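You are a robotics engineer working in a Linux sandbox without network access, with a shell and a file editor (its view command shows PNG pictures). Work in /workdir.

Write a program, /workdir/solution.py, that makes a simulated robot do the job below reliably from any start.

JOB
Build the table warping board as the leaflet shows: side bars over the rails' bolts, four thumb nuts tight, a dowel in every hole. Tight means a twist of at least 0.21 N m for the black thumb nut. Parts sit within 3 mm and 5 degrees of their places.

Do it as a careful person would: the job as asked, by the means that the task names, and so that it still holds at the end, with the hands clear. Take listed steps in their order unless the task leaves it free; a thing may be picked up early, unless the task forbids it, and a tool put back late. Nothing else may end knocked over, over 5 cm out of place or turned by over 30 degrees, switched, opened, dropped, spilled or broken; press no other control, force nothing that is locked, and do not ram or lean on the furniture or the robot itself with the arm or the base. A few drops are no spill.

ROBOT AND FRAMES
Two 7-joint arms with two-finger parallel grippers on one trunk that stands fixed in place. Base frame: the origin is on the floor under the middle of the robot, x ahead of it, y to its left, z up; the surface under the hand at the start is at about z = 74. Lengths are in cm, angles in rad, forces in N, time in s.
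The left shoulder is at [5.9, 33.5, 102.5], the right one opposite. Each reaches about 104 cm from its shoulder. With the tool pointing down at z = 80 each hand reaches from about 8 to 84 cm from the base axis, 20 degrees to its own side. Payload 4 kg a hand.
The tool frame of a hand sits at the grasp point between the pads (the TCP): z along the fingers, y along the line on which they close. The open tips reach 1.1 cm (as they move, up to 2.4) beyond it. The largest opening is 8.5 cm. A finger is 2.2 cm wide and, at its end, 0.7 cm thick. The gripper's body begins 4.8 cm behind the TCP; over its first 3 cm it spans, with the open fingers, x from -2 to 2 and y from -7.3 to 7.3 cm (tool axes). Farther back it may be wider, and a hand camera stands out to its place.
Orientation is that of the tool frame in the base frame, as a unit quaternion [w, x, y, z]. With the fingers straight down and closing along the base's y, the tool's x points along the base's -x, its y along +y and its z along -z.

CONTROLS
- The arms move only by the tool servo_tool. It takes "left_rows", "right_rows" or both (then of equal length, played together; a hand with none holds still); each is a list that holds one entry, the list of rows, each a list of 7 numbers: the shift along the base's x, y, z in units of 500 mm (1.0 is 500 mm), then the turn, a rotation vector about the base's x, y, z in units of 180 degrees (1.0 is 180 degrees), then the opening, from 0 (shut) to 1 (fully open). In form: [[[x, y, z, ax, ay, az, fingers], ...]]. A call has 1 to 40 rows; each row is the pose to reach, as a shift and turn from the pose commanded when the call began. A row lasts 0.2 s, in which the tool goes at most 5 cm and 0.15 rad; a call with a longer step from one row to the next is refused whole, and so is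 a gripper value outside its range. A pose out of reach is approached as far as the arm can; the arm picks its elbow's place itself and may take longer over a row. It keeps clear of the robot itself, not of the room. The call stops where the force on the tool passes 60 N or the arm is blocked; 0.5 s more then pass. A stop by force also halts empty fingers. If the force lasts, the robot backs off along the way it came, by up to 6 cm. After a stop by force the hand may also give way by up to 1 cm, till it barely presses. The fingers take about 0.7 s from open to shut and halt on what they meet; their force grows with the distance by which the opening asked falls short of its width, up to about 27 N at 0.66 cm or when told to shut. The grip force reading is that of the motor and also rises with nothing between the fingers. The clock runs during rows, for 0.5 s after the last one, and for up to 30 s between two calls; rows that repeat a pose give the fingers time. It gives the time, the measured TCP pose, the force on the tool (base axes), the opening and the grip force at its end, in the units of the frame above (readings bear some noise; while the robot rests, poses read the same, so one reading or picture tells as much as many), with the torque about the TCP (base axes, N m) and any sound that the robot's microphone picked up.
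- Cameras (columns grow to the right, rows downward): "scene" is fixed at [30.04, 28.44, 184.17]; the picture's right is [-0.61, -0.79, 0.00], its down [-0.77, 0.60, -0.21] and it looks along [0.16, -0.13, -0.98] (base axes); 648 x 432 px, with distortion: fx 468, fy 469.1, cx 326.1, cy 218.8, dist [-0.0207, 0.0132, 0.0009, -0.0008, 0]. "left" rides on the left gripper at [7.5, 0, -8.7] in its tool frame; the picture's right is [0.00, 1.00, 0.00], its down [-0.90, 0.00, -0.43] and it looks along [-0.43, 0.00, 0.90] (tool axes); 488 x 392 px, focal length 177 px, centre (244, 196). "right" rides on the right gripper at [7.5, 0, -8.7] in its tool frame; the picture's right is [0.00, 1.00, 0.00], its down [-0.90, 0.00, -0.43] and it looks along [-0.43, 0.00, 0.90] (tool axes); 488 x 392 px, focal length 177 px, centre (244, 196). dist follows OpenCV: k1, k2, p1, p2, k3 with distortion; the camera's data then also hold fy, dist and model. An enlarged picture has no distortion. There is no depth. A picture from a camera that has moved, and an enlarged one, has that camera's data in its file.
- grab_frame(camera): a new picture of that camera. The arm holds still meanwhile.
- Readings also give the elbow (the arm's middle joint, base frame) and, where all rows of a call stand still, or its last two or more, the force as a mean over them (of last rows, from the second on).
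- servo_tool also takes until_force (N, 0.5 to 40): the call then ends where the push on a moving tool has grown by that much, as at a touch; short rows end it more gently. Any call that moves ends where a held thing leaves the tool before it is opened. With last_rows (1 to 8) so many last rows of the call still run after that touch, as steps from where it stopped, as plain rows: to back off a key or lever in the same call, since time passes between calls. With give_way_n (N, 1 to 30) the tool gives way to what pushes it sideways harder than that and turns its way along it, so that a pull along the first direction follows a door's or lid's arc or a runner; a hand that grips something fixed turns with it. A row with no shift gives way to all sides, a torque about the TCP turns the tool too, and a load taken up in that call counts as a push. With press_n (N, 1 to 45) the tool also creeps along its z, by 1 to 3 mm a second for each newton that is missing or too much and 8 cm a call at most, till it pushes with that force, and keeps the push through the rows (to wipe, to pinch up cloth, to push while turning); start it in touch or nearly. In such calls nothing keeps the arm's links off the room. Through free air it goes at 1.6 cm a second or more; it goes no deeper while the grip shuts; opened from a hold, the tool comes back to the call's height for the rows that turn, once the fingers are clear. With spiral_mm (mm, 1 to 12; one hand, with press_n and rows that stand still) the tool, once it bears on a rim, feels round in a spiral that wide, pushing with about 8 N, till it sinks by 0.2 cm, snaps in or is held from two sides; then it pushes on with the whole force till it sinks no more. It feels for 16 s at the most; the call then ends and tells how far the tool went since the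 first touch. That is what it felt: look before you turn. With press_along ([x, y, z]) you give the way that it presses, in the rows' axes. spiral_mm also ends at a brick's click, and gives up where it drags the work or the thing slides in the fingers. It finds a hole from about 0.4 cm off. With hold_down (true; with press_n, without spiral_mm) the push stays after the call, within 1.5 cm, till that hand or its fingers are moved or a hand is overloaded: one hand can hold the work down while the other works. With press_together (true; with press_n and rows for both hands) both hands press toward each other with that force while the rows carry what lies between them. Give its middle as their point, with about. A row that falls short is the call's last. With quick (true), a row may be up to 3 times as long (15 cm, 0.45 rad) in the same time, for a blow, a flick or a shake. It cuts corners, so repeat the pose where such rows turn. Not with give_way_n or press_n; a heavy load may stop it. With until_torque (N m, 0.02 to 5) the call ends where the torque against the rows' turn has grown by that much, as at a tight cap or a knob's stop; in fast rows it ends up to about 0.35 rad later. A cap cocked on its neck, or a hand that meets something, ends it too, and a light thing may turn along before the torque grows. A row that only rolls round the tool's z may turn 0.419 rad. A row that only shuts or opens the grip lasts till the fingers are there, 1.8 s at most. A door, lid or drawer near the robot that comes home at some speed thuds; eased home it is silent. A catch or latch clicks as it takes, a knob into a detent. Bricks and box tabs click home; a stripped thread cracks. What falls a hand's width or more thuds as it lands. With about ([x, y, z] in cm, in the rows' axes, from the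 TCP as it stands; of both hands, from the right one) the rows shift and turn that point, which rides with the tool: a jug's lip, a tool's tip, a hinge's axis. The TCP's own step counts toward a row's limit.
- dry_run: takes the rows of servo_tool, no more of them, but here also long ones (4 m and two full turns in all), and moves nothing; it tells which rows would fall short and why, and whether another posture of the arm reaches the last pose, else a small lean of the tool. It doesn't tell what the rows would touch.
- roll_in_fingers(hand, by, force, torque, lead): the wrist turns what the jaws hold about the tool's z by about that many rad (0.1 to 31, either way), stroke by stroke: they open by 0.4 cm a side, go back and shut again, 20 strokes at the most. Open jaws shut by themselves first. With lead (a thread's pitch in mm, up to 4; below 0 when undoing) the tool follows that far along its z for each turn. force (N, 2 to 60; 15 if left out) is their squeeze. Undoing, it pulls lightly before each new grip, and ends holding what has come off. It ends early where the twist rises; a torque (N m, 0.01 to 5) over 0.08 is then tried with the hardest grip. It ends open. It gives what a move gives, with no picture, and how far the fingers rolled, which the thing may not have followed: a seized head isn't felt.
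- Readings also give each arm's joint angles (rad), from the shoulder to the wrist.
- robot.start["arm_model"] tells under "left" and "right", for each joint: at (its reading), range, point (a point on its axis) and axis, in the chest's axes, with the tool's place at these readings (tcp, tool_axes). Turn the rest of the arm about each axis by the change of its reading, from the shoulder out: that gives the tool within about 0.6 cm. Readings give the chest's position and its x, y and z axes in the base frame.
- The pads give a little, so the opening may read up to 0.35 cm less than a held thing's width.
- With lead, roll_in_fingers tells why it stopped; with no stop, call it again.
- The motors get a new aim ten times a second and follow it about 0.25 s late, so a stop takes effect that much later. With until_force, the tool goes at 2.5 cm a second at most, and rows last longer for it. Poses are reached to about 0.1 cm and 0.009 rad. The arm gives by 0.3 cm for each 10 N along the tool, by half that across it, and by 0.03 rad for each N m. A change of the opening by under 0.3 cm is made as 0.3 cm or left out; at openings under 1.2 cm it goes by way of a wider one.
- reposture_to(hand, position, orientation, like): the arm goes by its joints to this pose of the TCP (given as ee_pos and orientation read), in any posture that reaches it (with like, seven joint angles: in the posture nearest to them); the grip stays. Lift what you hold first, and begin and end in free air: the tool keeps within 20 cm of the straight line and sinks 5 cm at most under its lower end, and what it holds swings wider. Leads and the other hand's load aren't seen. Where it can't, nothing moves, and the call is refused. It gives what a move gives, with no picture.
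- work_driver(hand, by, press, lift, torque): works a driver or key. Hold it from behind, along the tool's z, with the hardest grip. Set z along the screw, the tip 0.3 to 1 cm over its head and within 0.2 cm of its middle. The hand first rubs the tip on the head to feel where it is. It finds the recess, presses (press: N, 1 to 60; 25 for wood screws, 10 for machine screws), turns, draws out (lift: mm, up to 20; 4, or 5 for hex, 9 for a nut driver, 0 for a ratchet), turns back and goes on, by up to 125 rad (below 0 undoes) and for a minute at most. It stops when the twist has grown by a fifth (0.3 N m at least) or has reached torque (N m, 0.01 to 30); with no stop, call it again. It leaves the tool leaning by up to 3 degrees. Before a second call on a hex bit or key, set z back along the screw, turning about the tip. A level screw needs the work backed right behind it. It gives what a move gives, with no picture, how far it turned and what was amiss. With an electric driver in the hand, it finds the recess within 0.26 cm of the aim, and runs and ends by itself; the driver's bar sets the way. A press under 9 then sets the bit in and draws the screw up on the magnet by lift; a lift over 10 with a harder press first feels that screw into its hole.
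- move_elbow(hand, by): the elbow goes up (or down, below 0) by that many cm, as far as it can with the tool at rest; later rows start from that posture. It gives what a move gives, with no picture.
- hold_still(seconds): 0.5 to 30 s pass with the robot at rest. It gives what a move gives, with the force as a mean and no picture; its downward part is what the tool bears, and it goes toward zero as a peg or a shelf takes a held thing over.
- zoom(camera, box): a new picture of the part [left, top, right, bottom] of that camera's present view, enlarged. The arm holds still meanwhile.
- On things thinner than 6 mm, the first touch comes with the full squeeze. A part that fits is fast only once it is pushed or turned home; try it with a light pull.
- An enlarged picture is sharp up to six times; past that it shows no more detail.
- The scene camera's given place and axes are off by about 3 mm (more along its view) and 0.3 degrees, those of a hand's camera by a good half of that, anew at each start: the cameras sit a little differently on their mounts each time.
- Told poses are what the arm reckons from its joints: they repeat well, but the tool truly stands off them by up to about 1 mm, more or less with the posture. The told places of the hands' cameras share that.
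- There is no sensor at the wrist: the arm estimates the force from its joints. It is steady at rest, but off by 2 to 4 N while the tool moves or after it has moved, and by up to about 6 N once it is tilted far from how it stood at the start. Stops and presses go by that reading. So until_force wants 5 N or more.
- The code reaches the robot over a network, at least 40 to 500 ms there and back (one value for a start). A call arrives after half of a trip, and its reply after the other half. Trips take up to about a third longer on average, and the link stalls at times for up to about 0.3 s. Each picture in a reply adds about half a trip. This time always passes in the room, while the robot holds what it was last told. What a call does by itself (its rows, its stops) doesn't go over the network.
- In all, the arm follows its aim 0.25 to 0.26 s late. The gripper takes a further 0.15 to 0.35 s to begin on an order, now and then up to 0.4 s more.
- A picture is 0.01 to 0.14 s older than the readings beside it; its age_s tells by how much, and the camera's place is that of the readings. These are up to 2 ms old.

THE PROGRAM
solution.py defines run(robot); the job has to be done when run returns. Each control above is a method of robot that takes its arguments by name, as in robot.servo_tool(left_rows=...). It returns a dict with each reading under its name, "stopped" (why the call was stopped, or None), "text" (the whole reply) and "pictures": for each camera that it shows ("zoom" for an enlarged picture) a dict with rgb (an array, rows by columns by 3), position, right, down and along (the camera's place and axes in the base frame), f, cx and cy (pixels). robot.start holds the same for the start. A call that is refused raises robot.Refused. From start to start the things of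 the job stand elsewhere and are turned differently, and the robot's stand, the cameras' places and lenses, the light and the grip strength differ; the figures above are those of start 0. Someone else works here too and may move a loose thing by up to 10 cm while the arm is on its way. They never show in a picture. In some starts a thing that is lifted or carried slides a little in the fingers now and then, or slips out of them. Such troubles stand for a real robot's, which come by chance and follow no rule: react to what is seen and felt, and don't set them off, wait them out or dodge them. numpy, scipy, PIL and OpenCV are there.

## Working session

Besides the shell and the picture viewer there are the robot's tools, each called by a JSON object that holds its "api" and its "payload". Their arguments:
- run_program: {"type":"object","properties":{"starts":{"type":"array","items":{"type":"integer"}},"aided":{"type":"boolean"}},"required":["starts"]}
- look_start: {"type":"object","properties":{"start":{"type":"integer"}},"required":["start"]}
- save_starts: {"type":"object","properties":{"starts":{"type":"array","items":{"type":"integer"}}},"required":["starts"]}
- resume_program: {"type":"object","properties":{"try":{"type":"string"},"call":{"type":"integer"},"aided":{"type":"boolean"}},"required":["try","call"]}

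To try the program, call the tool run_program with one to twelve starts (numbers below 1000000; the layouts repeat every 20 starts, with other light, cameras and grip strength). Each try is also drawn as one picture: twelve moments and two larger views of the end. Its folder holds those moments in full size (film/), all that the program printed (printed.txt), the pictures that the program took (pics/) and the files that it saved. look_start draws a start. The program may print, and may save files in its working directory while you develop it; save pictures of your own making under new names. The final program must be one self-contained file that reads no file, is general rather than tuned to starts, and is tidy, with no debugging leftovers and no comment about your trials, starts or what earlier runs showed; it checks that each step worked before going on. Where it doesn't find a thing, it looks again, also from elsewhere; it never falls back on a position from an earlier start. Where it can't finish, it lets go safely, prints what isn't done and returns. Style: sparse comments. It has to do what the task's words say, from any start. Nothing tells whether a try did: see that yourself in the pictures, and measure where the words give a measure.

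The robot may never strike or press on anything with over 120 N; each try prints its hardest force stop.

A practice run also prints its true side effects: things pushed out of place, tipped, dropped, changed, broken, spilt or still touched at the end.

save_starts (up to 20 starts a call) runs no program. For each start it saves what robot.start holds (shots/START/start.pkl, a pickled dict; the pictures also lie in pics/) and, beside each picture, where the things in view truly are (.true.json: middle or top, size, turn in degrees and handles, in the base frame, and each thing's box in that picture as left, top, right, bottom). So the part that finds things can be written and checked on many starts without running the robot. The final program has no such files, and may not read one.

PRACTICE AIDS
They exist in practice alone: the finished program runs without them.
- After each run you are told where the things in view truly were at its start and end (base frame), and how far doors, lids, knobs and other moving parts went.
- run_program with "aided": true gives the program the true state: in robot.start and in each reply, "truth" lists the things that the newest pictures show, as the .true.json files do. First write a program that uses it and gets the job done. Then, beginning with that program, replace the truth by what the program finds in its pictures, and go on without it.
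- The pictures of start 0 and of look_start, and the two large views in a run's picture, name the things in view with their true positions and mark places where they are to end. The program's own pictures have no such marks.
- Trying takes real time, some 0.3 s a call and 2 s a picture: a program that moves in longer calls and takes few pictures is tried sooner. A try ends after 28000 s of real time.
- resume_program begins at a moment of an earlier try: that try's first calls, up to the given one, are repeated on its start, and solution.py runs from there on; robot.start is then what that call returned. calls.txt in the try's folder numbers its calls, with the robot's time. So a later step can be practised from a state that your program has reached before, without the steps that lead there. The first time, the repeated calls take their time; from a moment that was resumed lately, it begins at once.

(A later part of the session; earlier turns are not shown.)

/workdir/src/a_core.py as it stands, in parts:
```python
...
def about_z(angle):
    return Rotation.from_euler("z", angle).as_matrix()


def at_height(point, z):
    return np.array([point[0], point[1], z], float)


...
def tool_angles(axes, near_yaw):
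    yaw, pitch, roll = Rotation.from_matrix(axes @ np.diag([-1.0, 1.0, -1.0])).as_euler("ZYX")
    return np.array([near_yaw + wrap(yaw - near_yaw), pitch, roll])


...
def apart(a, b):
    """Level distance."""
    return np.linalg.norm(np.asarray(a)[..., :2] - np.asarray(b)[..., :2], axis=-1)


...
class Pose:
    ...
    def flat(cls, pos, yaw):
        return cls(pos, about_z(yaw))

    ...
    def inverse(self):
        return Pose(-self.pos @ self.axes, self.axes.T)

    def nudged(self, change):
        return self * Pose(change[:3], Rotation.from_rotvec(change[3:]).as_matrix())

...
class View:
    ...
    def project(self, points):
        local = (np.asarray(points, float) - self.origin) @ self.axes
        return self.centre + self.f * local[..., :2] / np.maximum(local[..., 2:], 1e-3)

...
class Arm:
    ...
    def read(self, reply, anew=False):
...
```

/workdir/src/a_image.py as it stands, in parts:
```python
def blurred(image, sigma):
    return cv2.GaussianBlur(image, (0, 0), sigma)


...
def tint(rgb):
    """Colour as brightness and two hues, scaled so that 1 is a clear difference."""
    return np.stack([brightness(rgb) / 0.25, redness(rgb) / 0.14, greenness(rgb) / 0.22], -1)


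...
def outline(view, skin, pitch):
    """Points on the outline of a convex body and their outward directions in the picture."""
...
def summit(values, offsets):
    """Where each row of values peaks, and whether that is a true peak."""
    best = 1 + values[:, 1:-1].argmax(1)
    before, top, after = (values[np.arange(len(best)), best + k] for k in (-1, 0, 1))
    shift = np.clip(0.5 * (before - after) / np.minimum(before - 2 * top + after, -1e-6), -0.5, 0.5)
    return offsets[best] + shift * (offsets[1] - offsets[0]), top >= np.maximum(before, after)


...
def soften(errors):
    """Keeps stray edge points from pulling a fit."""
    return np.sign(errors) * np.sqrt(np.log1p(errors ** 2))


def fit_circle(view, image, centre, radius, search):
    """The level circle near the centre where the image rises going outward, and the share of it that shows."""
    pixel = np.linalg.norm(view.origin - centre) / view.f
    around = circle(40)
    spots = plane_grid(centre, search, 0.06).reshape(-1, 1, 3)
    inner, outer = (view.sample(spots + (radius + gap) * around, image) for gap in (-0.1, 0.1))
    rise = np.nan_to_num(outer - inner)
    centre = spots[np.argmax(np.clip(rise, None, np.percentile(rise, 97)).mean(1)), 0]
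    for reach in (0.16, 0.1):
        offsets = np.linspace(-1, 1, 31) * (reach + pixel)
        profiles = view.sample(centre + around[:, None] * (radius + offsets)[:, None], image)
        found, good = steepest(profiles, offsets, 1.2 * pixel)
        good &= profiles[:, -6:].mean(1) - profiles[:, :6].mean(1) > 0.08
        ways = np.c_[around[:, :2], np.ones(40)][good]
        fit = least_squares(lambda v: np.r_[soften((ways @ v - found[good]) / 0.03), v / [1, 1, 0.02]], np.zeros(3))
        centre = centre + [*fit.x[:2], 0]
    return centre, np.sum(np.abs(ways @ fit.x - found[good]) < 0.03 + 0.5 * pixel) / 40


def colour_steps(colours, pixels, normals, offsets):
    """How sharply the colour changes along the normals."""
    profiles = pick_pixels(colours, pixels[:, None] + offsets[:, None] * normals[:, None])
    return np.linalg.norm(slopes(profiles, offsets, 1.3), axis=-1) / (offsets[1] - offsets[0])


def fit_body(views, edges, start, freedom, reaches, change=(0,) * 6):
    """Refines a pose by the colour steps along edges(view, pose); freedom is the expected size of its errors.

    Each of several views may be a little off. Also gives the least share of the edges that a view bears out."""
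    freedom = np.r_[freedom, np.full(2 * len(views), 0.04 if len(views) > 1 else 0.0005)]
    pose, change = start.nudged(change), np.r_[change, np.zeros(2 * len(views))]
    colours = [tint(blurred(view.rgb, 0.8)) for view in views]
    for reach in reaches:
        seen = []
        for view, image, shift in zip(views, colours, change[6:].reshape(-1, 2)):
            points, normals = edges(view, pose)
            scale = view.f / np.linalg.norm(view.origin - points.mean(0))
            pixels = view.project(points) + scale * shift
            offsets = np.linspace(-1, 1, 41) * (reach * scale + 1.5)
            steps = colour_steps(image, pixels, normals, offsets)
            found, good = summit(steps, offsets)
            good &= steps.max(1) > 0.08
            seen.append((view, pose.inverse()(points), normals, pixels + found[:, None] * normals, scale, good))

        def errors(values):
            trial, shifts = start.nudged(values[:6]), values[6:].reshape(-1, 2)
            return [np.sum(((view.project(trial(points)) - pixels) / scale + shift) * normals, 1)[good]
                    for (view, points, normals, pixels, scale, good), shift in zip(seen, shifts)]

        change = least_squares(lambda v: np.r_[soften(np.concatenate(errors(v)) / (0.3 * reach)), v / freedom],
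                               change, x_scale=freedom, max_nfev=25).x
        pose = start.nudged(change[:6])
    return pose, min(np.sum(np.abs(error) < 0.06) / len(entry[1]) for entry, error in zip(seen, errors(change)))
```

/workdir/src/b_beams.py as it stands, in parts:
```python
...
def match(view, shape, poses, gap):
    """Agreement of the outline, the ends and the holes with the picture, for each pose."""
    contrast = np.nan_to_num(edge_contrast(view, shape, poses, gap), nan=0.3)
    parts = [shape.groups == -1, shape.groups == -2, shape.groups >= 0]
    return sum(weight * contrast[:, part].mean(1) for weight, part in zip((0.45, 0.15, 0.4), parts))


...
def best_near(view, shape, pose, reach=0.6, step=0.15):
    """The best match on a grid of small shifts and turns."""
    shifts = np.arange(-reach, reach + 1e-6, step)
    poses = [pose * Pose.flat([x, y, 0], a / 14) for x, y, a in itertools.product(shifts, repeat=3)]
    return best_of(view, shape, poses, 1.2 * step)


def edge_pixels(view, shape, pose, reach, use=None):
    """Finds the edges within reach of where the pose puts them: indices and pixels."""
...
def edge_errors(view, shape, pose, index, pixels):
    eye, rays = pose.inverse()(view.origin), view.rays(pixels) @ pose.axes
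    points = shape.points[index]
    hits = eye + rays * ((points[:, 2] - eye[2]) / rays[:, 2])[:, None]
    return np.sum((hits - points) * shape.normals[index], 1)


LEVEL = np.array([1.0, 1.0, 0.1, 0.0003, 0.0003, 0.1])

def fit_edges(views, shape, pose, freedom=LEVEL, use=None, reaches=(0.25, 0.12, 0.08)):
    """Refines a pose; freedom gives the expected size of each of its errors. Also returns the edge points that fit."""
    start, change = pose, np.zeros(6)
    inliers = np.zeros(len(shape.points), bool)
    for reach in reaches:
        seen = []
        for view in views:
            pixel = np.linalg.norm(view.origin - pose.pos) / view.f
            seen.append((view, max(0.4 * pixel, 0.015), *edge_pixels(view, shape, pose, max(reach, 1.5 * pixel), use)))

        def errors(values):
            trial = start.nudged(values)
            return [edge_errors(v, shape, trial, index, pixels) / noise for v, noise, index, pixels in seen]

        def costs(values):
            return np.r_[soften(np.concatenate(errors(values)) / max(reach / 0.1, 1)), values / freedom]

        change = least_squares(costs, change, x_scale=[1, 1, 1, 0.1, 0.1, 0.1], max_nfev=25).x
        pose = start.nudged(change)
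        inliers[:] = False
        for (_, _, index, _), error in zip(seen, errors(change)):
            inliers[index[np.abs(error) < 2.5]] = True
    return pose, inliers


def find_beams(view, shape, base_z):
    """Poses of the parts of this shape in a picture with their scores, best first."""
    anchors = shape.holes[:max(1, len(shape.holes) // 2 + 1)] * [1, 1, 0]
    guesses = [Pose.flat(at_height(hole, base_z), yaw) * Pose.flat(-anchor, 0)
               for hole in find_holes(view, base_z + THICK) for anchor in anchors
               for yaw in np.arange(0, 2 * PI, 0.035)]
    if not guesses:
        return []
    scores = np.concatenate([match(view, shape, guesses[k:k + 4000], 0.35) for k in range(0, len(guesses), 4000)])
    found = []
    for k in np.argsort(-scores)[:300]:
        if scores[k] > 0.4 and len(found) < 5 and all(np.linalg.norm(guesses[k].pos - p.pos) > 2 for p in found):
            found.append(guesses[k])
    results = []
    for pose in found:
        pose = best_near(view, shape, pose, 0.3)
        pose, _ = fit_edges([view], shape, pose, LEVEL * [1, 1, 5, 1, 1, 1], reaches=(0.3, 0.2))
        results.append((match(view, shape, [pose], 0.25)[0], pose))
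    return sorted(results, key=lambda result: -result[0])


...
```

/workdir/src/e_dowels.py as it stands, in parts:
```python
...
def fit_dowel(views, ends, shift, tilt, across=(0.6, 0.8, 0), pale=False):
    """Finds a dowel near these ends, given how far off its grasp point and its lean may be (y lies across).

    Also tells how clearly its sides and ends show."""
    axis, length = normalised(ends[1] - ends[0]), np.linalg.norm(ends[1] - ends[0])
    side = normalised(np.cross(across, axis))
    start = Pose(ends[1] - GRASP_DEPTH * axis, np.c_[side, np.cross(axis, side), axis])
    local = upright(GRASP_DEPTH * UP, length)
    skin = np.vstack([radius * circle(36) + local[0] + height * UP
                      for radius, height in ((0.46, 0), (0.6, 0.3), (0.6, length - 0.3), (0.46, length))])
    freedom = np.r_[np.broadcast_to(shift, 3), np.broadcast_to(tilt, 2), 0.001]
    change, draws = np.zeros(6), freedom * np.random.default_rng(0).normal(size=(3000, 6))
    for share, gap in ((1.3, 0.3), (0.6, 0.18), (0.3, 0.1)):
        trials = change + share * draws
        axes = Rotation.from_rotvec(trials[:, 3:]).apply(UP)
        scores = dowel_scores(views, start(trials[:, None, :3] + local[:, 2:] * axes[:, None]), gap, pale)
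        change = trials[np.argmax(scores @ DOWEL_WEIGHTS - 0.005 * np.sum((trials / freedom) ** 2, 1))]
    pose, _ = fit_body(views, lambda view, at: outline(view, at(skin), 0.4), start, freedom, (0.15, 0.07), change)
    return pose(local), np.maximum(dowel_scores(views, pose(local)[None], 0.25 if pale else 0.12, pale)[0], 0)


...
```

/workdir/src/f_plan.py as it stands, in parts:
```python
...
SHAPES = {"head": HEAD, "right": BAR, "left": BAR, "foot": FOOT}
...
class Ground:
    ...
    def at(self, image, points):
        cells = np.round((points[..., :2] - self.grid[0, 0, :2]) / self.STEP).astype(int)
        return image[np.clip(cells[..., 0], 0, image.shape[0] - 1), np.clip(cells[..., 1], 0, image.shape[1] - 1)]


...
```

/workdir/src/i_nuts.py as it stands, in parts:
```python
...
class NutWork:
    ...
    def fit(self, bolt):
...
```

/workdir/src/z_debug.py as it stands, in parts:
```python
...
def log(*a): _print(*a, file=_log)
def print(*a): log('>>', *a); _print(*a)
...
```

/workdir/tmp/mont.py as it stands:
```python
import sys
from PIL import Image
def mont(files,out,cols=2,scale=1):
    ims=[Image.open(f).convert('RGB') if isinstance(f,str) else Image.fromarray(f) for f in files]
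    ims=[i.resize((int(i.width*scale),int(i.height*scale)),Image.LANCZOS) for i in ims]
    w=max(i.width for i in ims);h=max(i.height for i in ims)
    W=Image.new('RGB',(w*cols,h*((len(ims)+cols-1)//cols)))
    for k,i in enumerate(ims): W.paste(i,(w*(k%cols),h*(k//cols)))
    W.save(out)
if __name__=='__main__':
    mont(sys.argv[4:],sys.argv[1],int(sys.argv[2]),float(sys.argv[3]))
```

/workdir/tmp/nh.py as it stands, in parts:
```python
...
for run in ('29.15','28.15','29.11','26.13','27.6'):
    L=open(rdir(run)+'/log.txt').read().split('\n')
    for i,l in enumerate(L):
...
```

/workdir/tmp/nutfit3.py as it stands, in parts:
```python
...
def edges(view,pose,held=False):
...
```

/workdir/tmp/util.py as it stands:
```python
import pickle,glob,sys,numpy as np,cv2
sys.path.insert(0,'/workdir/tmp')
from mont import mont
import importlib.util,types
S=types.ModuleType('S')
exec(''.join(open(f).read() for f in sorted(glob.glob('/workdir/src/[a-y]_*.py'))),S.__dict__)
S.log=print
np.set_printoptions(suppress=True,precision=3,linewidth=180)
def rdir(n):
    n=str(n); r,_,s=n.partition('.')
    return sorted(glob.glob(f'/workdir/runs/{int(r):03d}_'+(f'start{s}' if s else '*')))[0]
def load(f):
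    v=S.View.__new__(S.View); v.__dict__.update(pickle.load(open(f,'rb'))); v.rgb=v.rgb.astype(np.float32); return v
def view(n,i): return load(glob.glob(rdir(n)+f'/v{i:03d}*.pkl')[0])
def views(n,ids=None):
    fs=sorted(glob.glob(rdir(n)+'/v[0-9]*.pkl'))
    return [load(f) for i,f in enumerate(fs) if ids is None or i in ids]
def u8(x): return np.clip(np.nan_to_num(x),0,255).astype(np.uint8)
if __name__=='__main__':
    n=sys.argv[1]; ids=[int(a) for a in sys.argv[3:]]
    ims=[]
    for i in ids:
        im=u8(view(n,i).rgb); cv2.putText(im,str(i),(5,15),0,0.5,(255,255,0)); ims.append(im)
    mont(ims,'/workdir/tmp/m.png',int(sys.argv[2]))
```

View /workdir/tmp/m.png

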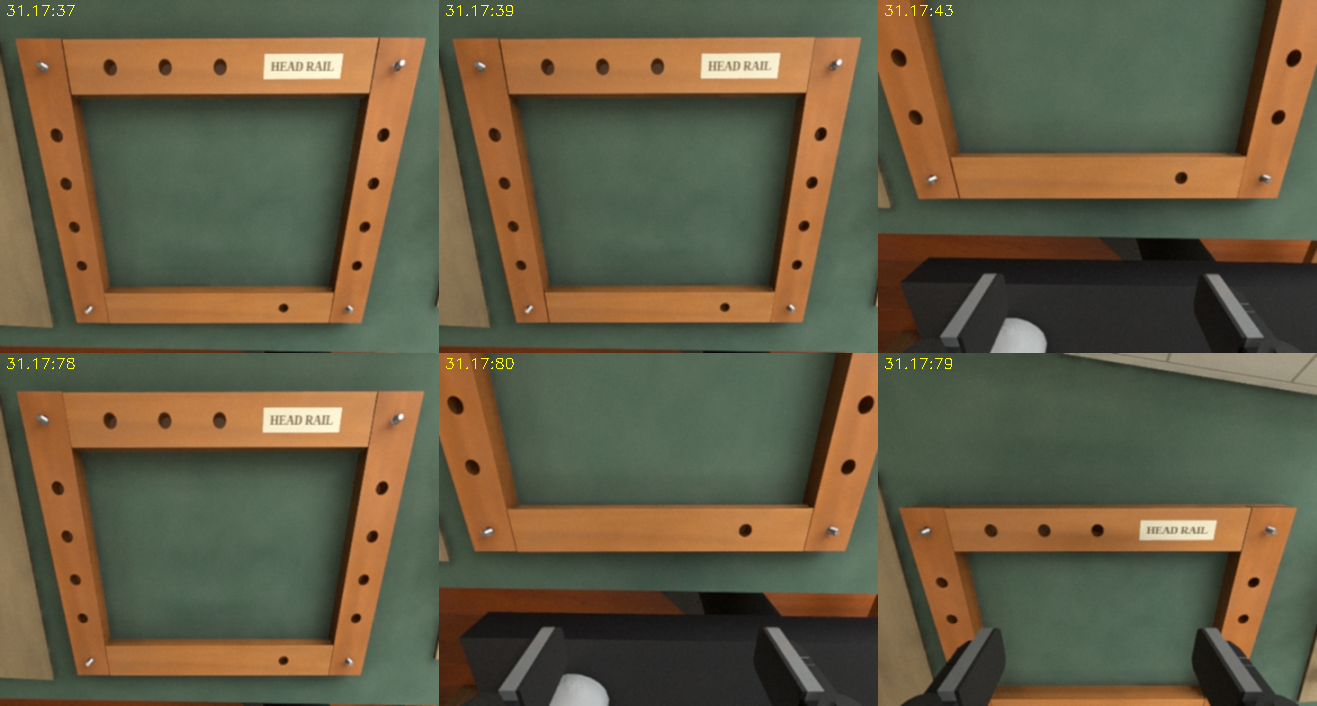

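```bash
cd /workdir/tmp && cat > fr.py <<'E'
from util import *
import re
def frames(run):
    """views followed by a frame line: (id, ok, head pose, names->poses)"""
    last=None; out=[]
    for l in open(rdir(run)+'/log.txt'):
        m=re.match(r'  view (\d+)',l)
        if m: last=int(m.group(1))
        if l.startswith('frame '):
            m=re.match(r'frame (\w+) (\[.*?\]) (\S+) (.*)',l)
            head=S.Pose.flat(eval(m.group(2)),np.radians(float(m.group(3))))
            beams={'head':head}
            for n,p,a in eval('['+m.group(4).replace(') (','),(')+']'):
                beams[n]=head*S.Pose.flat([*p,0],np.radians(a)+(0 if n=='foot' else np.pi/2))
            out.append((last,m.group(1)=='True',beams))
    return out
if __name__=='__main__':
  for i,ok,beams in frames('31.17'):
    if i not in (37,39,78,48) and i<200: continue
    v=view('31.17',i); print(i,ok)
    for name,pose in beams.items():
        shape=S.SHAPES[name]; pose=S.Pose.flat(S.at_height(pose.pos,74.1),pose.yaw)
        p=S.best_near(v,shape,pose)
        q,inl=S.fit_edges([v],shape,p,S.LEVEL,shape.uppermost)
        print('  ',name,q.pos,np.degrees(q.yaw).round(2),'edges',inl[(shape.groups==-1)&shape.uppermost].mean().round(2),'holes',[inl[shape.groups==k].mean().round(2) for k in range(len(shape.holes))])
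    print('   truth',[(t['name'],t['centre']) for t in v.truth if 'rail' in t['name'] or 'bar' in t['name']])
E
python3 fr.py | sed 's/np.float64//g' | head -70
```

```text
37 True
   head [54.595 21.795 74.295] -88.9 edges 1.0 holes [(1.0), (1.0), (1.0)]
   foot [30.712 21.67  74.342] -88.97 edges 1.0 holes [(1.0)]
   right [42.917  5.693 74.235] 0.36 edges 0.9 holes [(1.0), (1.0), (1.0), (1.0)]
   left [42.398 37.7   74.181] 0.83 edges 0.89 holes [(1.0), (1.0), (1.0), (1.0)]
   truth [('head rail', [54.6, 22.0, 75.7]), ('foot rail', [30.6, 21.7, 75.7]), ('side bar', [42.9, 5.8, 75.2]), ('side bar', [42.3, 37.8, 75.2])]
39 False
   head [54.598 21.9   74.287] -88.93 edges 1.0 holes [(1.0), (1.0), (1.0)]
   foot [30.802 21.405 74.394] -89.14 edges 1.0 holes [(1.0)]
   right [42.917  5.71  74.206] 1.34 edges 0.87 holes [(1.0), (1.0), (1.0), (1.0)]
   left [42.409 37.675 74.14 ] 1.48 edges 0.97 holes [(1.0), (1.0), (1.0), (1.0)]
   truth [('head rail', [54.6, 22.0, 75.7]), ('foot rail', [30.6, 21.3, 75.7]), ('side bar', [42.9, 5.7, 75.2]), ('side bar', [42.3, 37.7, 75.2])]
48 False
   head [54.592 21.865 74.241] -89.0 edges 1.0 holes [(1.0), (1.0), (1.0)]
   foot [30.842 21.42  74.413] -89.05 edges 1.0 holes [(1.0)]
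   truth [('head rail', [54.6, 22.0, 75.7]), ('foot rail', [30.6, 21.3, 75.7]), ('side bar', [42.9, 5.6, 75.2]), ('side bar', [42.3, 37.7, 75.2])]
78 False
   head [54.589 21.928 74.265] -89.08 edges 1.0 holes [(1.0), (1.0), (1.0)]
   foot [30.816 21.749 74.442] -89.12 edges 1.0 holes [(1.0)]
   right [42.901  5.82  74.174] 0.61 edges 0.87 holes [(1.0), (1.0), (1.0), (1.0)]
   left [42.464 37.729 74.151] 0.74 edges 0.86 holes [(1.0), (1.0), (1.0), (1.0)]
   truth [('head rail', [54.6, 22.0, 75.7]), ('foot rail', [30.6, 21.6, 75.7]), ('side bar', [42.9, 5.8, 75.2]), ('side bar', [42.3, 37.8, 75.2])]
206 True
   head [54.817 21.69  74.26 ] -90.37 edges 1.0 holes [(1.0), (1.0), (1.0)]
   foot [31.109 21.749 74.35 ] -90.3 edges 1.0 holes [(1.0)]
   right [42.833  5.738 74.16 ] 0.09 edges 0.8 holes [(1.0), (1.0), (1.0), (1.0)]
   left [42.985 37.688 74.138] 0.19 edges 0.82 holes [(1.0), (1.0), (1.0), (1.0)]
   truth [('head rail', [54.8, 21.8, 75.7]), ('foot rail', [30.9, 21.7, 75.7]), ('side bar', [42.8, 5.7, 75.2]), ('side bar', [42.8, 37.7, 75.2])]
211 False
   head [54.799 21.699 74.266] -90.36 edges 1.0 holes [(1.0), (1.0), (1.0)]
   foot [31.156 21.743 74.452] -90.22 edges 1.0 holes [(1.0)]
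   right [42.812  5.766 74.192] 0.07 edges 0.79 holes [(1.0), (1.0), (1.0), (1.0)]
   left [42.967 37.691 74.133] 0.22 edges 0.8 holes [(1.0), (1.0), (1.0), (1.0)]
   truth [('head rail', [54.8, 21.8, 75.7]), ('foot rail', [30.9, 21.7, 75.7]), ('side bar', [42.8, 5.7, 75.2]), ('side bar', [42.8, 37.7, 75.2])]
212 True
   head [54.81  21.714 74.268] -90.38 edges 1.0 holes [(1.0), (1.0), (1.0)]
   foot [31.094 21.779 74.299] -90.35 edges 1.0 holes [(1.0)]
   right [42.818  5.771 74.165] 0.07 edges 0.79 holes [(1.0), (1.0), (1.0), (1.0)]
   left [42.983 37.711 74.135] 0.19 edges 0.83 holes [(1.0), (1.0), (1.0), (1.0)]
   truth [('head rail', [54.8, 21.8, 75.7]), ('foot rail', [30.9, 21.7, 75.7]), ('side bar', [42.8, 5.7, 75.2]), ('side bar', [42.8, 37.7, 75.2])]
221 True
   head [54.805 21.699 74.339] -90.35 edges 0.91 holes [(0.33), (0.25), (1.0)]
   foot [31.114 21.764 74.361] -90.34 edges 1.0 holes [(1.0)]
   right [42.827  5.741 74.19 ] 0.05 edges 0.79 holes [(1.0), (1.0), (1.0), (1.0)]
   left [42.998 37.679 74.149] 0.16 edges 0.82 holes [(1.0), (1.0), (1.0), (1.0)]
   truth [('head rail', [54.8, 21.8, 75.7]), ('foot rail', [30.9, 21.7, 75.7]), ('side bar', [42.8, 5.7, 75.2]), ('side bar', [42.8, 37.7, 75.2])]
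244 True
   head [54.775 21.702 74.31 ] -90.35 edges 0.96 holes [(0.21), (1.0), (1.0)]
   foot [31.084 22.255 74.361] -90.23 edges 0.97 holes [(0.29)]
   right [42.8    5.749 74.164] 0.08 edges 0.79 holes [(1.0), (1.0), (1.0), (1.0)]
   left [42.956 37.689 74.144] 0.21 edges 0.82 holes [(1.0), (1.0), (1.0), (1.0)]
   truth [('head rail', [54.8, 21.8, 75.7]), ('foot rail', [30.9, 21.7, 75.7]), ('side bar', [42.8, 5.7, 75.2]), ('side bar', [42.8, 37.7, 75.2])]
264 True
   head [54.809 21.654 74.286] -90.34 edges 0.91 holes [(0.46), (0.42), (1.0)]
   foot [31.103 22.096 74.374] -90.35 edges 0.97 holes [(0.38)]
   right [42.821  5.706 74.205] 0.07 edges 0.79 holes [(1.0), (1.0), (1.0), (1.0)]
   left [42.986 37.648 74.179] 0.19 edges 0.83 holes [(1.0), (1.0), (1.0), (1.0)]
   truth [('head rail', [54.8, 21.8, 75.7]), ('foot rail', [30.9, 21.7, 75.7]), ('side bar', [42.8, 5.7, 75.2]), ('side bar', [42.8, 37.7, 75.2])]
287 True
   head [55.841 21.813 74.287] -91.74 edges 0.95 holes [(1.0), (0.25), (1.0)]
   foot [32.127 22.753 74.372] -91.69 edges 0.97 holes [(0.58)]
   right [43.46   6.172 74.238] -1.31 edges 0.79 holes [(1.0), (1.0), (1.0), (1.0)]
   left [41.822 38.086 74.318] -1.21 edges 0.78 holes [(0.0), (0.0), (0.0), (0.0)]
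   truth [('head rail', [55.8, 21.9, 75.7]), ('foot rail', [32.0, 22.4, 75.7]), ('side bar', [43.5, 6.2, 75.2]), ('side bar', [44.3, 38.2, 75.2])]
313 False
   head [55.858 21.835 74.265] -91.77 edges 0.91 holes [(1.0), (0.25), (1.0)]
   foot [32.176 22.918 74.353] -91.69 edges 0.97 holes [(0.33)]
   right [43.479  6.196 74.167] -1.33 edges 0.79 holes [(1.0), (1.0), (1.0), (1.0)]
   left [42.828 38.077 74.31 ] -1.24 edges 0.79 holes [(0.0), (0.0), (0.0), (0.0)]
   truth [('head rail', [55.8, 21.9, 75.7]), ('foot rail', [31.9, 22.4, 75.7]), ('side bar', [43.5, 6.2, 75.2]), ('side bar', [44.3, 38.2, 75.2])]
```

```bash
cd /workdir && cp -r src bak/src_031
python3 - <<'E'
p='src/b_beams.py'; s=open(p).read()
old=s[s.index('def fit_edges'):s.index('def find_beams')]
new='''def fit_edges(view, shape, pose, freedom=LEVEL, use=None, reaches=(0.25, 0.12, 0.08)):
    """Refines a pose; freedom gives the expected size of each of its errors. Also returns the edge points that fit.

    Blur makes wood look a little wider or narrower, so that is fitted as well."""
    pixel = np.linalg.norm(view.origin - pose.pos) / view.f
    start, change, noise, freedom = pose, np.zeros(7), max(0.4 * pixel, 0.015), np.r_[freedom, SWELL * pixel]
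    for reach in reaches:
        index, pixels = edge_pixels(view, shape, pose, max(reach, 1.5 * pixel), use)

        def errors(values):
            return (edge_errors(view, shape, start.nudged(values[:6]), index, pixels) - values[6]) / noise

        change = least_squares(lambda v: np.r_[soften(errors(v) / max(reach / 0.1, 1)), v / freedom], change,
                               x_scale=[1, 1, 1, 0.1, 0.1, 0.1, 1], max_nfev=25).x
        pose = start.nudged(change[:6])
    log_swell[0] = change[6] / pixel
    return pose, np.isin(np.arange(len(shape.points)), index[np.abs(errors(change)) < 2.5])


SWELL = 0.5
log_swell = [0]


'''
s=s.replace(old,new).replace('fit_edges([view],','fit_edges(view,')
open(p,'w').write(s)
import glob
for p in glob.glob('src/*.py'):
    s=open(p).read(); t=s.replace('fit_edges([view],','fit_edges(view,')
    if t!=s: open(p,'w').write(t)
E
grep -n "fit_edges" src/*.py | cut -c1-140
cd tmp; cat > fr2.py <<'E'
from fr import *
runs=['31.17','31.14','31.16','31.8','29.11','29.12','29.15','26.13','26.5','24.19','24.7']
for run in runs:
  try: fs=frames(run)
  except Exception as e: print(run,e); continue
  for sw in (1e-4,0.5):
    S.SWELL=sw; Z={}; W=[]
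    for i,ok,beams in fs[:14]:
        v=view(run,i)
        for name,pose in beams.items():
            shape=S.SHAPES[name]; pose=S.Pose.flat(S.at_height(pose.pos,74.0),pose.yaw)
            p=S.best_near(v,shape,pose)
            q,inl=S.fit_edges(v,shape,p,S.LEVEL,shape.uppermost if len(beams)>2 else None)
            Z.setdefault(name+('' if len(beams)>2 else '0'),[]).append(q.pos[2]-74); W.append(S.log_swell[0])
    print(run,sw,' '.join(f'{k} {np.mean(z):.2f}+-{np.std(z):.2f}' for k,z in Z.items()),'swell %.2f+-%.2f'%(np.mean(W),np.std(W)))
E
python3 fr2.py
```

```text
src/b_beams.py:143:def fit_edges(view, shape, pose, freedom=LEVEL, use=None, reaches=(0.25, 0.12, 0.08)):
src/b_beams.py:182:        pose, _ = fit_edges(view, shape, pose, LEVEL * [1, 1, 5, 1, 1, 1], reaches=(0.3, 0.2))
src/b_beams.py:195:    pose, inliers = fit_edges(view, shape, guess, np.array([1, 1, 0.5, 0.001, 0.05, 0.1]))
src/b_beams.py:205:        found, inliers = fit_edges(view, shape, best_of(view, shape, trials, 0.15),
src/c_calib.py:14:        pose, inliers = fit_edges(view, BAR, best_near(view, BAR, bar), np.array([1, 1, 0.5, 0.02, 0.02, 0.1]))
src/g_bench.py:124:            poses[name], inliers = fit_edges(view, shape, pose, LEVEL, shape.uppermost if bars else None)
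src/g_bench.py:129:                self.beams[name] = fit_edges(view, SHAPES[name], Pose.flat(at_height(pose.pos, level), pose.yaw),
31.17 0.0001 head0 0.17+-0.02 foot0 0.19+-0.13 head 0.24+-0.01 foot 0.31+-0.04 right 0.19+-0.02 left 0.15+-0.02 swell 0.00+-0.00
31.17 0.5 head0 0.08+-0.02 foot0 -0.01+-0.02 head 0.07+-0.02 foot -0.04+-0.02 right 0.05+-0.02 left 0.04+-0.02 swell 0.31+-0.05
31.14 0.0001 head0 0.04+-0.01 foot0 -0.06+-0.01 head 0.06+-0.01 foot 0.02+-0.03 right 0.05+-0.01 left -0.02+-0.01 swell 0.00+-0.00
31.14 0.5 head0 0.03+-0.01 foot0 -0.08+-0.01 head 0.03+-0.01 foot -0.01+-0.02 right 0.01+-0.01 left -0.04+-0.01 swell 0.08+-0.04
31.16 0.0001 head0 0.13+-0.01 foot0 0.01+-0.01 head 0.13+-0.03 foot -0.00+-0.05 right 0.06+-0.02 left 0.11+-0.02 swell 0.00+-0.00
31.16 0.5 head0 0.12+-0.01 foot0 0.01+-0.02 head 0.12+-0.03 foot -0.00+-0.03 right 0.02+-0.02 left 0.07+-0.02 swell 0.06+-0.06
31.8 0.0001 head0 0.06+-0.01 foot0 0.01+-0.01 head 0.15+-0.01 foot 0.22+-0.06 right 0.06+-0.02 left 0.02+-0.03 swell 0.00+-0.00
31.8 0.5 head0 -0.01+-0.01 foot0 -0.08+-0.01 head -0.03+-0.01 foot -0.08+-0.03 right -0.07+-0.02 left -0.09+-0.03 swell 0.29+-0.06
29.11 0.0001 head0 -0.04+-0.04 foot0 -0.05+-0.04 head 0.02+-0.01 foot 0.09+-0.03 right -0.07+-0.02 left 0.02+-0.01 swell 0.00+-0.00
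29.11 0.5 head0 -0.07+-0.04 foot0 -0.09+-0.05 head -0.04+-0.01 foot -0.04+-0.01 right -0.15+-0.02 left -0.06+-0.01 swell 0.16+-0.05
29.12 0.0001 head0 0.07+-0.00 foot0 0.08+-0.00 head 0.12+-0.01 foot 0.21+-0.05 right 0.12+-0.02 left 0.10+-0.01 swell 0.00+-0.00
29.12 0.5 head0 0.02+-0.00 foot0 -0.01+-0.00 head 0.03+-0.01 foot -0.01+-0.02 right 0.03+-0.02 left 0.01+-0.01 swell 0.23+-0.04
29.15 0.0001 head0 0.05+-0.00 foot0 0.01+-0.00 head 0.08+-0.02 foot 0.11+-0.03 right 0.06+-0.02 left 0.01+-0.02 swell 0.00+-0.00
29.15 0.5 head0 0.02+-0.00 foot0 -0.03+-0.00 head 0.01+-0.01 foot -0.02+-0.02 right -0.01+-0.02 left -0.05+-0.02 swell 0.16+-0.04
26.13 0.0001 head0 0.16+-0.00 foot0 0.15+-0.00 head 0.19+-0.04 foot 0.30+-0.06 right 0.19+-0.02 left 0.17+-0.01 swell 0.00+-0.00
26.13 0.5 head0 0.11+-0.00 foot0 0.06+-0.00 head 0.09+-0.02 foot 0.01+-0.03 right 0.08+-0.01 left 0.07+-0.01 swell 0.27+-0.05
26.5 list index out of range
24.19 0.0001 head0 0.05+-0.01 foot0 -0.02+-0.02 head 0.09+-0.02 foot 0.15+-0.04 right 0.04+-0.04 left 0.02+-0.02 swell 0.00+-0.00
24.19 0.5 head0 0.00+-0.01 foot0 -0.07+-0.01 head 0.00+-0.02 foot -0.03+-0.02 right -0.05+-0.03 left -0.04+-0.02 swell 0.19+-0.05
24.7 0.0001 head0 0.04+-0.00 foot0 0.04+-0.00 head 0.09+-0.02 foot 0.19+-0.04 right 0.00+-0.00 swell 0.00+-0.00
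24.7 0.5 head0 0.00+-0.00 foot0 -0.03+-0.00 head 0.01+-0.01 foot -0.01+-0.01 right 0.00+-0.00 swell 0.14+-0.08
```

```bash
cd /workdir && python3 - <<'E'
p='src/b_beams.py'; s=open(p).read()
s=s.replace('''SWELL = 0.5
log_swell = [0]


''','').replace("    log_swell[0] = change[6] / pixel\n","").replace("SWELL * pixel","0.5 * pixel")
open(p,'w').write(s)
p='src/a_image.py'; s=open(p).read()
old=s[s.index('def fit_body'):]
new='''def fit_body(views, edges, start, freedom, reaches, change=(0,) * 6, swell=0.0005):
    """Refines a pose by the colour steps along edges(view, pose); freedom is the expected size of its errors.

    The outline may swell, and each of several views may be a little off.
    Also gives the least share of the edges that a view bears out."""
    freedom = np.r_[freedom, swell, np.full(2 * len(views), 0.04 if len(views) > 1 else 0.0005)]
    pose, change = start.nudged(change), np.r_[change, np.zeros(1 + 2 * len(views))]
    colours = [tint(blurred(view.rgb, 0.8)) for view in views]
    for reach in reaches:
        seen = []
        for view, image, shift in zip(views, colours, change[7:].reshape(-1, 2)):
            points, normals = edges(view, pose)
            scale = view.f / np.linalg.norm(view.origin - points.mean(0))
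            pixels = view.project(points) + scale * shift
            offsets = np.linspace(-1, 1, 41) * (reach * scale + 1.5)
            steps = colour_steps(image, pixels, normals, offsets)
            found, good = summit(steps, offsets)
            good &= steps.max(1) > 0.08
            seen.append((view, pose.inverse()(points), normals, pixels + found[:, None] * normals, scale, good))

        def errors(values):
            trial, shifts = start.nudged(values[:6]), values[7:].reshape(-1, 2)
            return [np.sum(((view.project(trial(points)) - pixels) / scale + shift) * normals, 1)[good] + values[6]
                    for (view, points, normals, pixels, scale, good), shift in zip(seen, shifts)]

        change = least_squares(lambda v: np.r_[soften(np.concatenate(errors(v)) / (0.3 * reach)), v / freedom],
                               change, x_scale=freedom, max_nfev=25).x
        pose = start.nudged(change[:6])
    SW.append(change[6])
    return pose, min(np.sum(np.abs(error) < 0.06) / len(entry[1]) for entry, error in zip(seen, errors(change)))
SW=[]
'''
s=s.replace(old,new); open(p,'w').write(s)
p='src/e_dowels.py'; s=open(p).read()
s=s.replace("    pose, _ = fit_body(views, lambda view, at: outline(view, at(skin), 0.4), start, freedom, (0.15, 0.07), change)\n",
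"    pose, _ = fit_body(views, lambda view, at: outline(view, at(skin), 0.4), start, freedom, (0.15, 0.07), change, DSW)\n")
s+="DSW=0.03\n"
open(p,'w').write(s)
E
cd tmp; cat > dsee.py <<'E'
from util import *
import re
def sees(run):
    last=None; out=[]
    for l in open(rdir(run)+'/log.txt'):
        m=re.match(r'  view (\d+)',l)
        if m: last=int(m.group(1))
        if l.startswith('in hand') and l.count('[')==3: out.append((last,l.strip()))
    return out
if __name__=='__main__':
 for run in ['31.17','31.14','31.16','31.8']:
  for i,l in sees(run):
    v=view(run,i)
    ds=[t for t in v.truth if 'dowel' in t['name'] and t['centre'][2]>81 and S.apart(t['centre'],v.tcp)<5]
    if not ds or min(ds[0]['tilt'],180-ds[0]['tilt'])>0: 
        print(run,i,'tilt',[d['tilt'] for d in ds]); continue
    c=np.array(ds[0]['centre']); ends=np.array([c-5.5*S.UP,c+5.5*S.UP])
    pitch=np.degrees(S.tool_angles(v.tool,0)[1]); row=f'{run} {i} p{pitch:4.0f}'
    for sw in (1e-4,0.03):
        S.DSW=sw
        e,sh=S.fit_dowel([v],ends,(0.12,0.05,0.6),(0.005,0.06),v.tool[:,1])
        R=S.about_z(S.tool_angles(v.tool,0)[0])
        row+=f' | {((e-ends)[0]@R).round(2)} top {((e-ends)[1]@R).round(2)}'
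    if abs(pitch)>5 or i%3==0: print(row,'sw %.3f'%S.SW[-1],sh.round(1))
E
python3 dsee.py
```

```text
31.17 218 tilt []
31.17 238 p -45 | [ 0.02  0.08 -0.07] top [-0.07  0.03 -0.07] | [ 0.05  0.08 -0.08] top [ 0.02  0.03 -0.08] sw 0.009 [1.  0.7 0.6]
31.17 240 tilt [178]
31.17 261 tilt [179]
31.17 281 tilt [176, 24]
31.17 283 tilt [178, 19]
31.17 308 tilt [177]
31.17 310 tilt [177]
31.14 162 p   0 | [ 0.02 -0.02 -0.23] top [ 0.22 -0.04 -0.24] | [ 0.06 -0.02 -0.32] top [ 0.3  -0.04 -0.32] sw 0.007 [1.  1.  0.9]
31.14 183 p -53 | [ 0.23 -0.02 -0.21] top [-0.07 -0.03 -0.21] | [ 0.26 -0.02 -0.21] top [ 0.07 -0.03 -0.22] sw 0.015 [1.  0.9 0.6]
31.14 185 tilt [2]
31.14 187 tilt [2]
31.14 207 p  19 | [-0.04  0.01 -0.05] top [-0.03 -0.08 -0.05] | [ 0.01  0.01 -0.31] top [ 0.06 -0.08 -0.31] sw 0.012 [1.  0.9 0.6]
31.14 236 p -45 | [ 0.02  0.01 -0.03] top [ 0.07  0.   -0.03] | [ 0.02  0.01 -0.03] top [ 0.03  0.02 -0.03] sw -0.000 [0.7 0.9 0.7]
31.14 240 p  -0 | [-0.04 -0.04 -0.19] top [ 0.09 -0.07 -0.19] | [ 0.02 -0.05 -0.3 ] top [ 0.2  -0.07 -0.3 ] sw 0.010 [1.  1.  0.8]
31.14 261 p -53 | [0.   0.05 0.03] top [0.02 0.05 0.03] | [0.02 0.04 0.03] top [0.05 0.06 0.02] sw 0.006 [0.9 1.  0.7]
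31.14 273 p   0 | [-0.04  0.09  0.13] top [-0.15  0.05  0.13] | [ 0.09  0.09 -0.16] top [ 0.11  0.06 -0.16] sw 0.022 [1.  0.9 0.6]
31.14 277 tilt []
31.14 299 tilt [1]
31.16 136 tilt [2]
31.16 144 p  -1 | [-0.    0.08 -0.02] top [-0.    0.03 -0.02] | [ 0.07  0.08 -0.16] top [ 0.13  0.04 -0.16] sw 0.012 [1.  0.9 0.7]
31.16 201 p -53 | [0.12 0.05 0.  ] top [-0.07 -0.03  0.  ] | [0.15 0.04 0.01] top [-0.01 -0.03  0.01] sw 0.016 [0.9 0.9 0.6]
31.16 241 p -53 | [ 0.16  0.03 -0.11] top [-0.28 -0.01 -0.12] | [ 0.16  0.03 -0.11] top [-0.24 -0.01 -0.12] sw 0.002 [1.  0.9 0.7]
31.16 243 tilt [177]
31.16 245 tilt [175]
31.16 303 p -53 | [-0.04  0.08  0.08] top [-0.09  0.02  0.08] | [-0.01  0.09  0.07] top [-0.07  0.02  0.07] sw 0.008 [0.9 0.8 0.7]
31.16 307 tilt [1]
31.16 332 p -53 | [0.06 0.03 0.05] top [ 0.01 -0.    0.05] | [0.04 0.03 0.05] top [-0.01 -0.01  0.05] sw -0.005 [0.9 0.8 0.7]
31.16 356 p -45 | [ 0.13 -0.03 -0.15] top [-0.15  0.   -0.16] | [ 0.16 -0.03 -0.16] top [-0.12 -0.02 -0.17] sw 0.010 [0.8 0.8 0.6]
31.16 358 tilt [176]
31.16 405 tilt [1]
31.16 448 p -52 | [-0.05  0.05  0.02] top [0.03 0.05 0.01] | [-0.08  0.04  0.02] top [0.01 0.05 0.02] sw -0.011 [0.9 0.8 0.7]
31.16 474 tilt [1]
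31.16 531 tilt [4]
31.16 533 tilt [3]
31.8 210 p  -0 | [-0.04  0.02  0.01] top [-0.06 -0.01  0.01] | [ 0.03  0.02 -0.15] top [ 0.09 -0.01 -0.15] sw 0.011 [1. 1. 1.]
31.8 235 tilt [179]
31.8 237 tilt [178]
31.8 257 tilt [1]
31.8 259 tilt [3]
31.8 279 p -26 | [0.07 0.08 0.02] top [0.1  0.05 0.02] | [0.07 0.08 0.02] top [0.11 0.05 0.02] sw 0.002 [1.  1.  0.6]
31.8 291 p   0 | [-0.1   0.01 -0.  ] top [-0.1  0.  -0. ] | [-0.01  0.01 -0.2 ] top [ 0.09  0.01 -0.2 ] sw 0.015 [1.  0.9 0.8]
31.8 320 tilt [179]
31.8 324 p   0 | [ 0.01  0.03 -0.  ] top [-0.03  0.07 -0.  ] | [ 0.09  0.03 -0.16] top [ 0.12  0.07 -0.16] sw 0.011 [1.  0.9 0.8]
31.8 345 tilt [179]
31.8 368 tilt []
```

```bash
cd /workdir && cp bak/src_031/a_image.py bak/src_031/e_dowels.py src/ && W=190 ./lg 031_start16 | grep -v -E '^carry|^settled|^tops|^rack|^in rack|^frame|^lies|^at fallen|^fallen\?|^STATE' | sed -n '/^DOWEL/,$p' | awk '!/^fallen/ || !s[$2]++' | cut -c1-130 | tail -102; grep view runs/031_start16/log.txt | tail -1
```

```text
fallen [47.04 36.39 75.15] [37.91 42.52 75.2 ] [1.   1.   0.97]
drag left [41.67 39.15 78.19  4.12  0.    0.  ] [-0.33 -0.5   0.  ]
fallen [46.92 36.21 75.17] [37.79 42.34 75.2 ] [1.   1.   0.99]
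drag left [42.33 40.14 78.19  4.12  0.    0.  ] [ 0.33  0.5  -0.  ]
fallen [46.9 36.2 75.2] [37.77 42.33 75.19] [1. 1. 1.]
drag left [42.31 40.12 78.2   4.12  0.    0.  ] [ 0.33  0.5  -0.  ]
fallen [46.93 36.23 75.18] [37.8  42.36 75.13] [0.96 1.   0.94]
drag left [41.56 38.99 78.17  4.12  0.    0.  ] [-0.33 -0.5   0.  ]
fallen [46.78 35.99 75.17] [37.64 42.12 75.22] [1.   1.   0.95]
drag left [42.19 39.92 78.21  4.12  0.    0.  ] [ 0.33  0.5  -0.  ]
fallen [46.79 36.01 75.17] [37.66 42.14 75.22] [0.98 1.   0.96]
drag left [42.2  39.94 78.21  4.12  0.    0.  ] [ 0.33  0.5  -0.  ]
drag left [42.2  39.93 78.19  4.12  0.    0.  ] [ 0.33  0.5  -0.  ]
fallen [46.8  36.01 75.16] [37.67 42.15 75.16] [0.97 1.   0.95]
drag left [42.21 39.94 78.17  4.12  0.    0.  ] [ 0.33  0.5  -0.  ]
TROUBLE the fallen dowel cannot be got at
stands [-0.09  0.16 -0.4 ] [-0.06  0.01 -0.4 ] [0.2  0.47 0.01]
fallen [46.77 36.02 75.16] [37.64 42.16 75.17] [1.   1.   0.97]
fallen [46.76 36.02 75.18] [37.63 42.15 75.2 ] [1.   1.   0.94]
drag left [42.17 39.95 78.2   4.12  0.    0.  ] [ 0.33  0.5  -0.  ]
drag left [42.18 39.92 78.16  4.12  0.    0.  ] [ 0.33  0.5  -0.  ]
drag left [42.19 39.97 78.17  4.12  0.    0.  ] [ 0.33  0.5  -0.  ]
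drag left [42.21 39.95 78.19  4.12  0.    0.  ] [ 0.33  0.5  -0.  ]
drag left [42.16 39.93 78.17  4.12  0.    0.  ] [ 0.33  0.5  -0.  ]
drag left [42.19 39.95 78.16  4.12  0.    0.  ] [ 0.33  0.5  -0.  ]
fallen [46.75 36.02 75.2 ] [37.62 42.15 75.21] [1.   1.   0.95]
drag left [42.16 39.94 78.22  4.12  0.    0.  ] [ 0.33  0.5  -0.  ]
fallen [46.74 36.06 75.17] [37.61 42.19 75.18] [1.   1.   0.96]
drag left [42.15 39.98 78.19  4.12  0.    0.  ] [ 0.33  0.5  -0.  ]
TROUBLE the fallen dowel cannot be got at
stands [ 0.03  0.12 -0.36] [-0.03  0.04 -0.36] [0.2  0.46 0.01]
fallen [46.73 36.05 75.17] [37.6  42.18 75.19] [0.99 1.   0.89]
drag left [42.14 39.97 78.19  4.12  0.    0.  ] [ 0.33  0.5  -0.  ]
drag left [42.15 39.99 78.17  4.12  0.    0.  ] [ 0.33  0.5  -0.  ]
fallen [46.67 36.06 75.18] [37.54 42.19 75.19] [1.   1.   0.96]
drag left [42.08 39.99 78.2   4.12  0.    0.  ] [ 0.33  0.5  -0.  ]
fallen [46.68 36.08 75.17] [37.54 42.21 75.16] [0.98 1.   0.93]
drag left [42.08 40.   78.18  4.12  0.    0.  ] [ 0.33  0.5  -0.  ]
fallen [46.66 36.09 75.17] [37.52 42.21 75.22] [1.   1.   0.98]
drag left [42.07 40.01 78.21  4.12  0.    0.  ] [ 0.33  0.5  -0.  ]
fallen [46.65 36.08 75.12] [37.51 42.2  75.17] [0.98 1.   0.97]
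drag left [42.05 40.   78.16  4.12  0.    0.  ] [ 0.33  0.5  -0.  ]
drag left [42.07 40.02 78.18  4.12  0.    0.  ] [ 0.33  0.5  -0.  ]
drag left [42.06 40.02 78.16  4.12  0.    0.  ] [ 0.33  0.5  -0.  ]
TROUBLE the fallen dowel cannot be got at
stands [ 0.    0.11 -0.28] [-0.01  0.03 -0.28] [0.2  0.37 0.01]
unwound [0.03 0.06 0.05 1.56 0.   1.52 0.02]
drag left [42.08 40.06 78.19  4.12  0.    0.  ] [ 0.33  0.5  -0.  ]
drag left [42.08 40.07 78.16  4.12  0.    0.  ] [ 0.33  0.5  -0.  ]
drag left [42.05 40.06 78.2   4.12  0.    0.  ] [ 0.33  0.5  -0.  ]
fallen [46.64 36.15 75.19] [37.5  42.27 75.15] [0.98 1.   0.91]
drag left [42.05 40.07 78.18  4.12  0.    0.  ] [ 0.33  0.5  -0.  ]
fallen [46.63 36.15 75.17] [37.49 42.27 75.16] [1.   1.   0.97]
drag left [42.03 40.07 78.17  4.12  0.    0.  ] [ 0.33  0.5  -0.  ]
fallen [46.62 36.17 75.15] [37.47 42.29 75.18] [1.   1.   0.97]
drag left [42.02 40.09 78.18  4.12  0.    0.  ] [ 0.33  0.5  -0.  ]
drag left [42.08 40.08 78.12  4.12  0.    0.  ] [ 0.33  0.5  -0.  ]
drag left [42.04 40.07 78.19  4.12  0.    0.  ] [ 0.33  0.5  -0.  ]
TROUBLE the fallen dowel cannot be got at
stands [ 0.03  0.03 -0.27] [-0.04 -0.05 -0.27] [0.2  0.42 0.01]
fallen [46.61 36.17 75.19] [37.47 42.29 75.2 ] [0.98 1.   0.87]
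drag left [42.01 40.09 78.2   4.12  0.    0.  ] [ 0.33  0.5  -0.  ]
fallen [46.6  36.17 75.15] [37.46 42.28 75.17] [0.99 1.   0.96]
drag left [42.   40.09 78.17  4.12  0.    0.  ] [ 0.33  0.5  -0.  ]
drag left [42.02 40.07 78.19  4.12  0.    0.  ] [ 0.33  0.5  -0.  ]
drag left [42.01 40.09 78.19  4.12  0.    0.  ] [ 0.33  0.5  -0.  ]
drag left [42.02 40.11 78.21  4.12  0.    0.  ] [ 0.33  0.5  -0.  ]
drag left [42.01 40.1  78.2   4.12  0.    0.  ] [ 0.33  0.5  -0.  ]
drag left [42.01 40.12 78.19  4.12  0.    0.  ] [ 0.33  0.5  -0.  ]
fallen [46.58 36.2  75.14] [37.44 42.31 75.18] [0.97 1.   0.95]
drag left [41.98 40.12 78.17  4.12  0.    0.  ] [ 0.33  0.5  -0.  ]
TROUBLE the fallen dowel cannot be got at
stands [ 0.05  0.03 -0.22] [-0.07 -0.02 -0.22] [0.2  0.43 0.01]
fallen [46.57 36.25 75.18] [37.42 42.35 75.18] [1.   1.   0.93]
fallen [46.56 36.25 75.16] [37.42 42.36 75.18] [0.99 1.   0.91]
drag left [41.96 40.16 78.18  4.12  0.    0.  ] [ 0.33  0.5  -0.  ]
drag left [41.96 40.14 78.16  4.12  0.    0.  ] [ 0.33  0.5  -0.  ]
fallen [46.55 36.21 75.15] [37.4  42.32 75.12] [1.   1.   0.96]
drag left [41.95 40.13 78.14  4.12  0.    0.  ] [ 0.33  0.5  -0.  ]
drag left [41.97 40.13 78.17  4.12  0.    0.  ] [ 0.33  0.5  -0.  ]
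fallen [46.52 36.23 75.16] [37.37 42.34 75.17] [0.99 1.   0.95]
drag left [41.92 40.14 78.18  4.12  0.    0.  ] [ 0.33  0.5  -0.  ]
drag left [41.95 40.13 78.21  4.12  0.    0.  ] [ 0.33  0.5  -0.  ]
drag left [41.94 40.17 78.19  4.12  0.    0.  ] [ 0.33  0.5  -0.  ]
fallen [46.51 36.29 75.16] [37.37 42.4  75.17] [1.   1.   0.94]
drag left [41.91 40.2  78.18  4.12  0.    0.  ] [ 0.33  0.5  -0.  ]
TROUBLE the fallen dowel cannot be got at
stands [ 0.02  0.05 -0.25] [-0.03  0.02 -0.25] [0.2  0.4  0.01]
unwound [0.06 0.06 0.08 1.56 0.   1.52 0.02]
drag left [41.94 40.19 78.2   4.12  0.    0.  ] [ 0.33  0.5  -0.  ]
fallen [46.53 36.26 75.21] [37.38 42.36 75.18] [1.   1.   0.99]
drag left [41.93 40.17 78.21  4.12  0.    0.  ] [ 0.33  0.5  -0.  ]
fallen [46.54 36.25 75.19] [37.37 42.33 75.14] [0.99 1.   1.  ]
drag left [41.93 40.15 78.17  4.13  0.    0.  ] [ 0.33  0.5  -0.  ]
drag left [41.93 40.18 78.18  4.12  0.    0.  ] [ 0.33  0.5  -0.  ]
drag left [41.92 40.21 78.18  4.12  0.    0.  ] [ 0.33  0.5  -0.  ]
fallen [46.5  36.33 75.18] [37.35 42.43 75.21] [0.99 1.   1.  ]
drag left [41.9  40.24 78.2   4.12  0.    0.  ] [ 0.33  0.5  -0.  ]
drag left [41.9  40.21 78.21  4.12  0.    0.  ] [ 0.33  0.5  -0.  ]
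drag left [41.9  40.21 78.2   4.12  0.    0.  ] [ 0.33  0.5  -0.  ]
TROUBLE the fallen dowel cannot be got at
>> Not done: the dowels (the fallen dowel cannot be got at).
  view 831 call 2649
```

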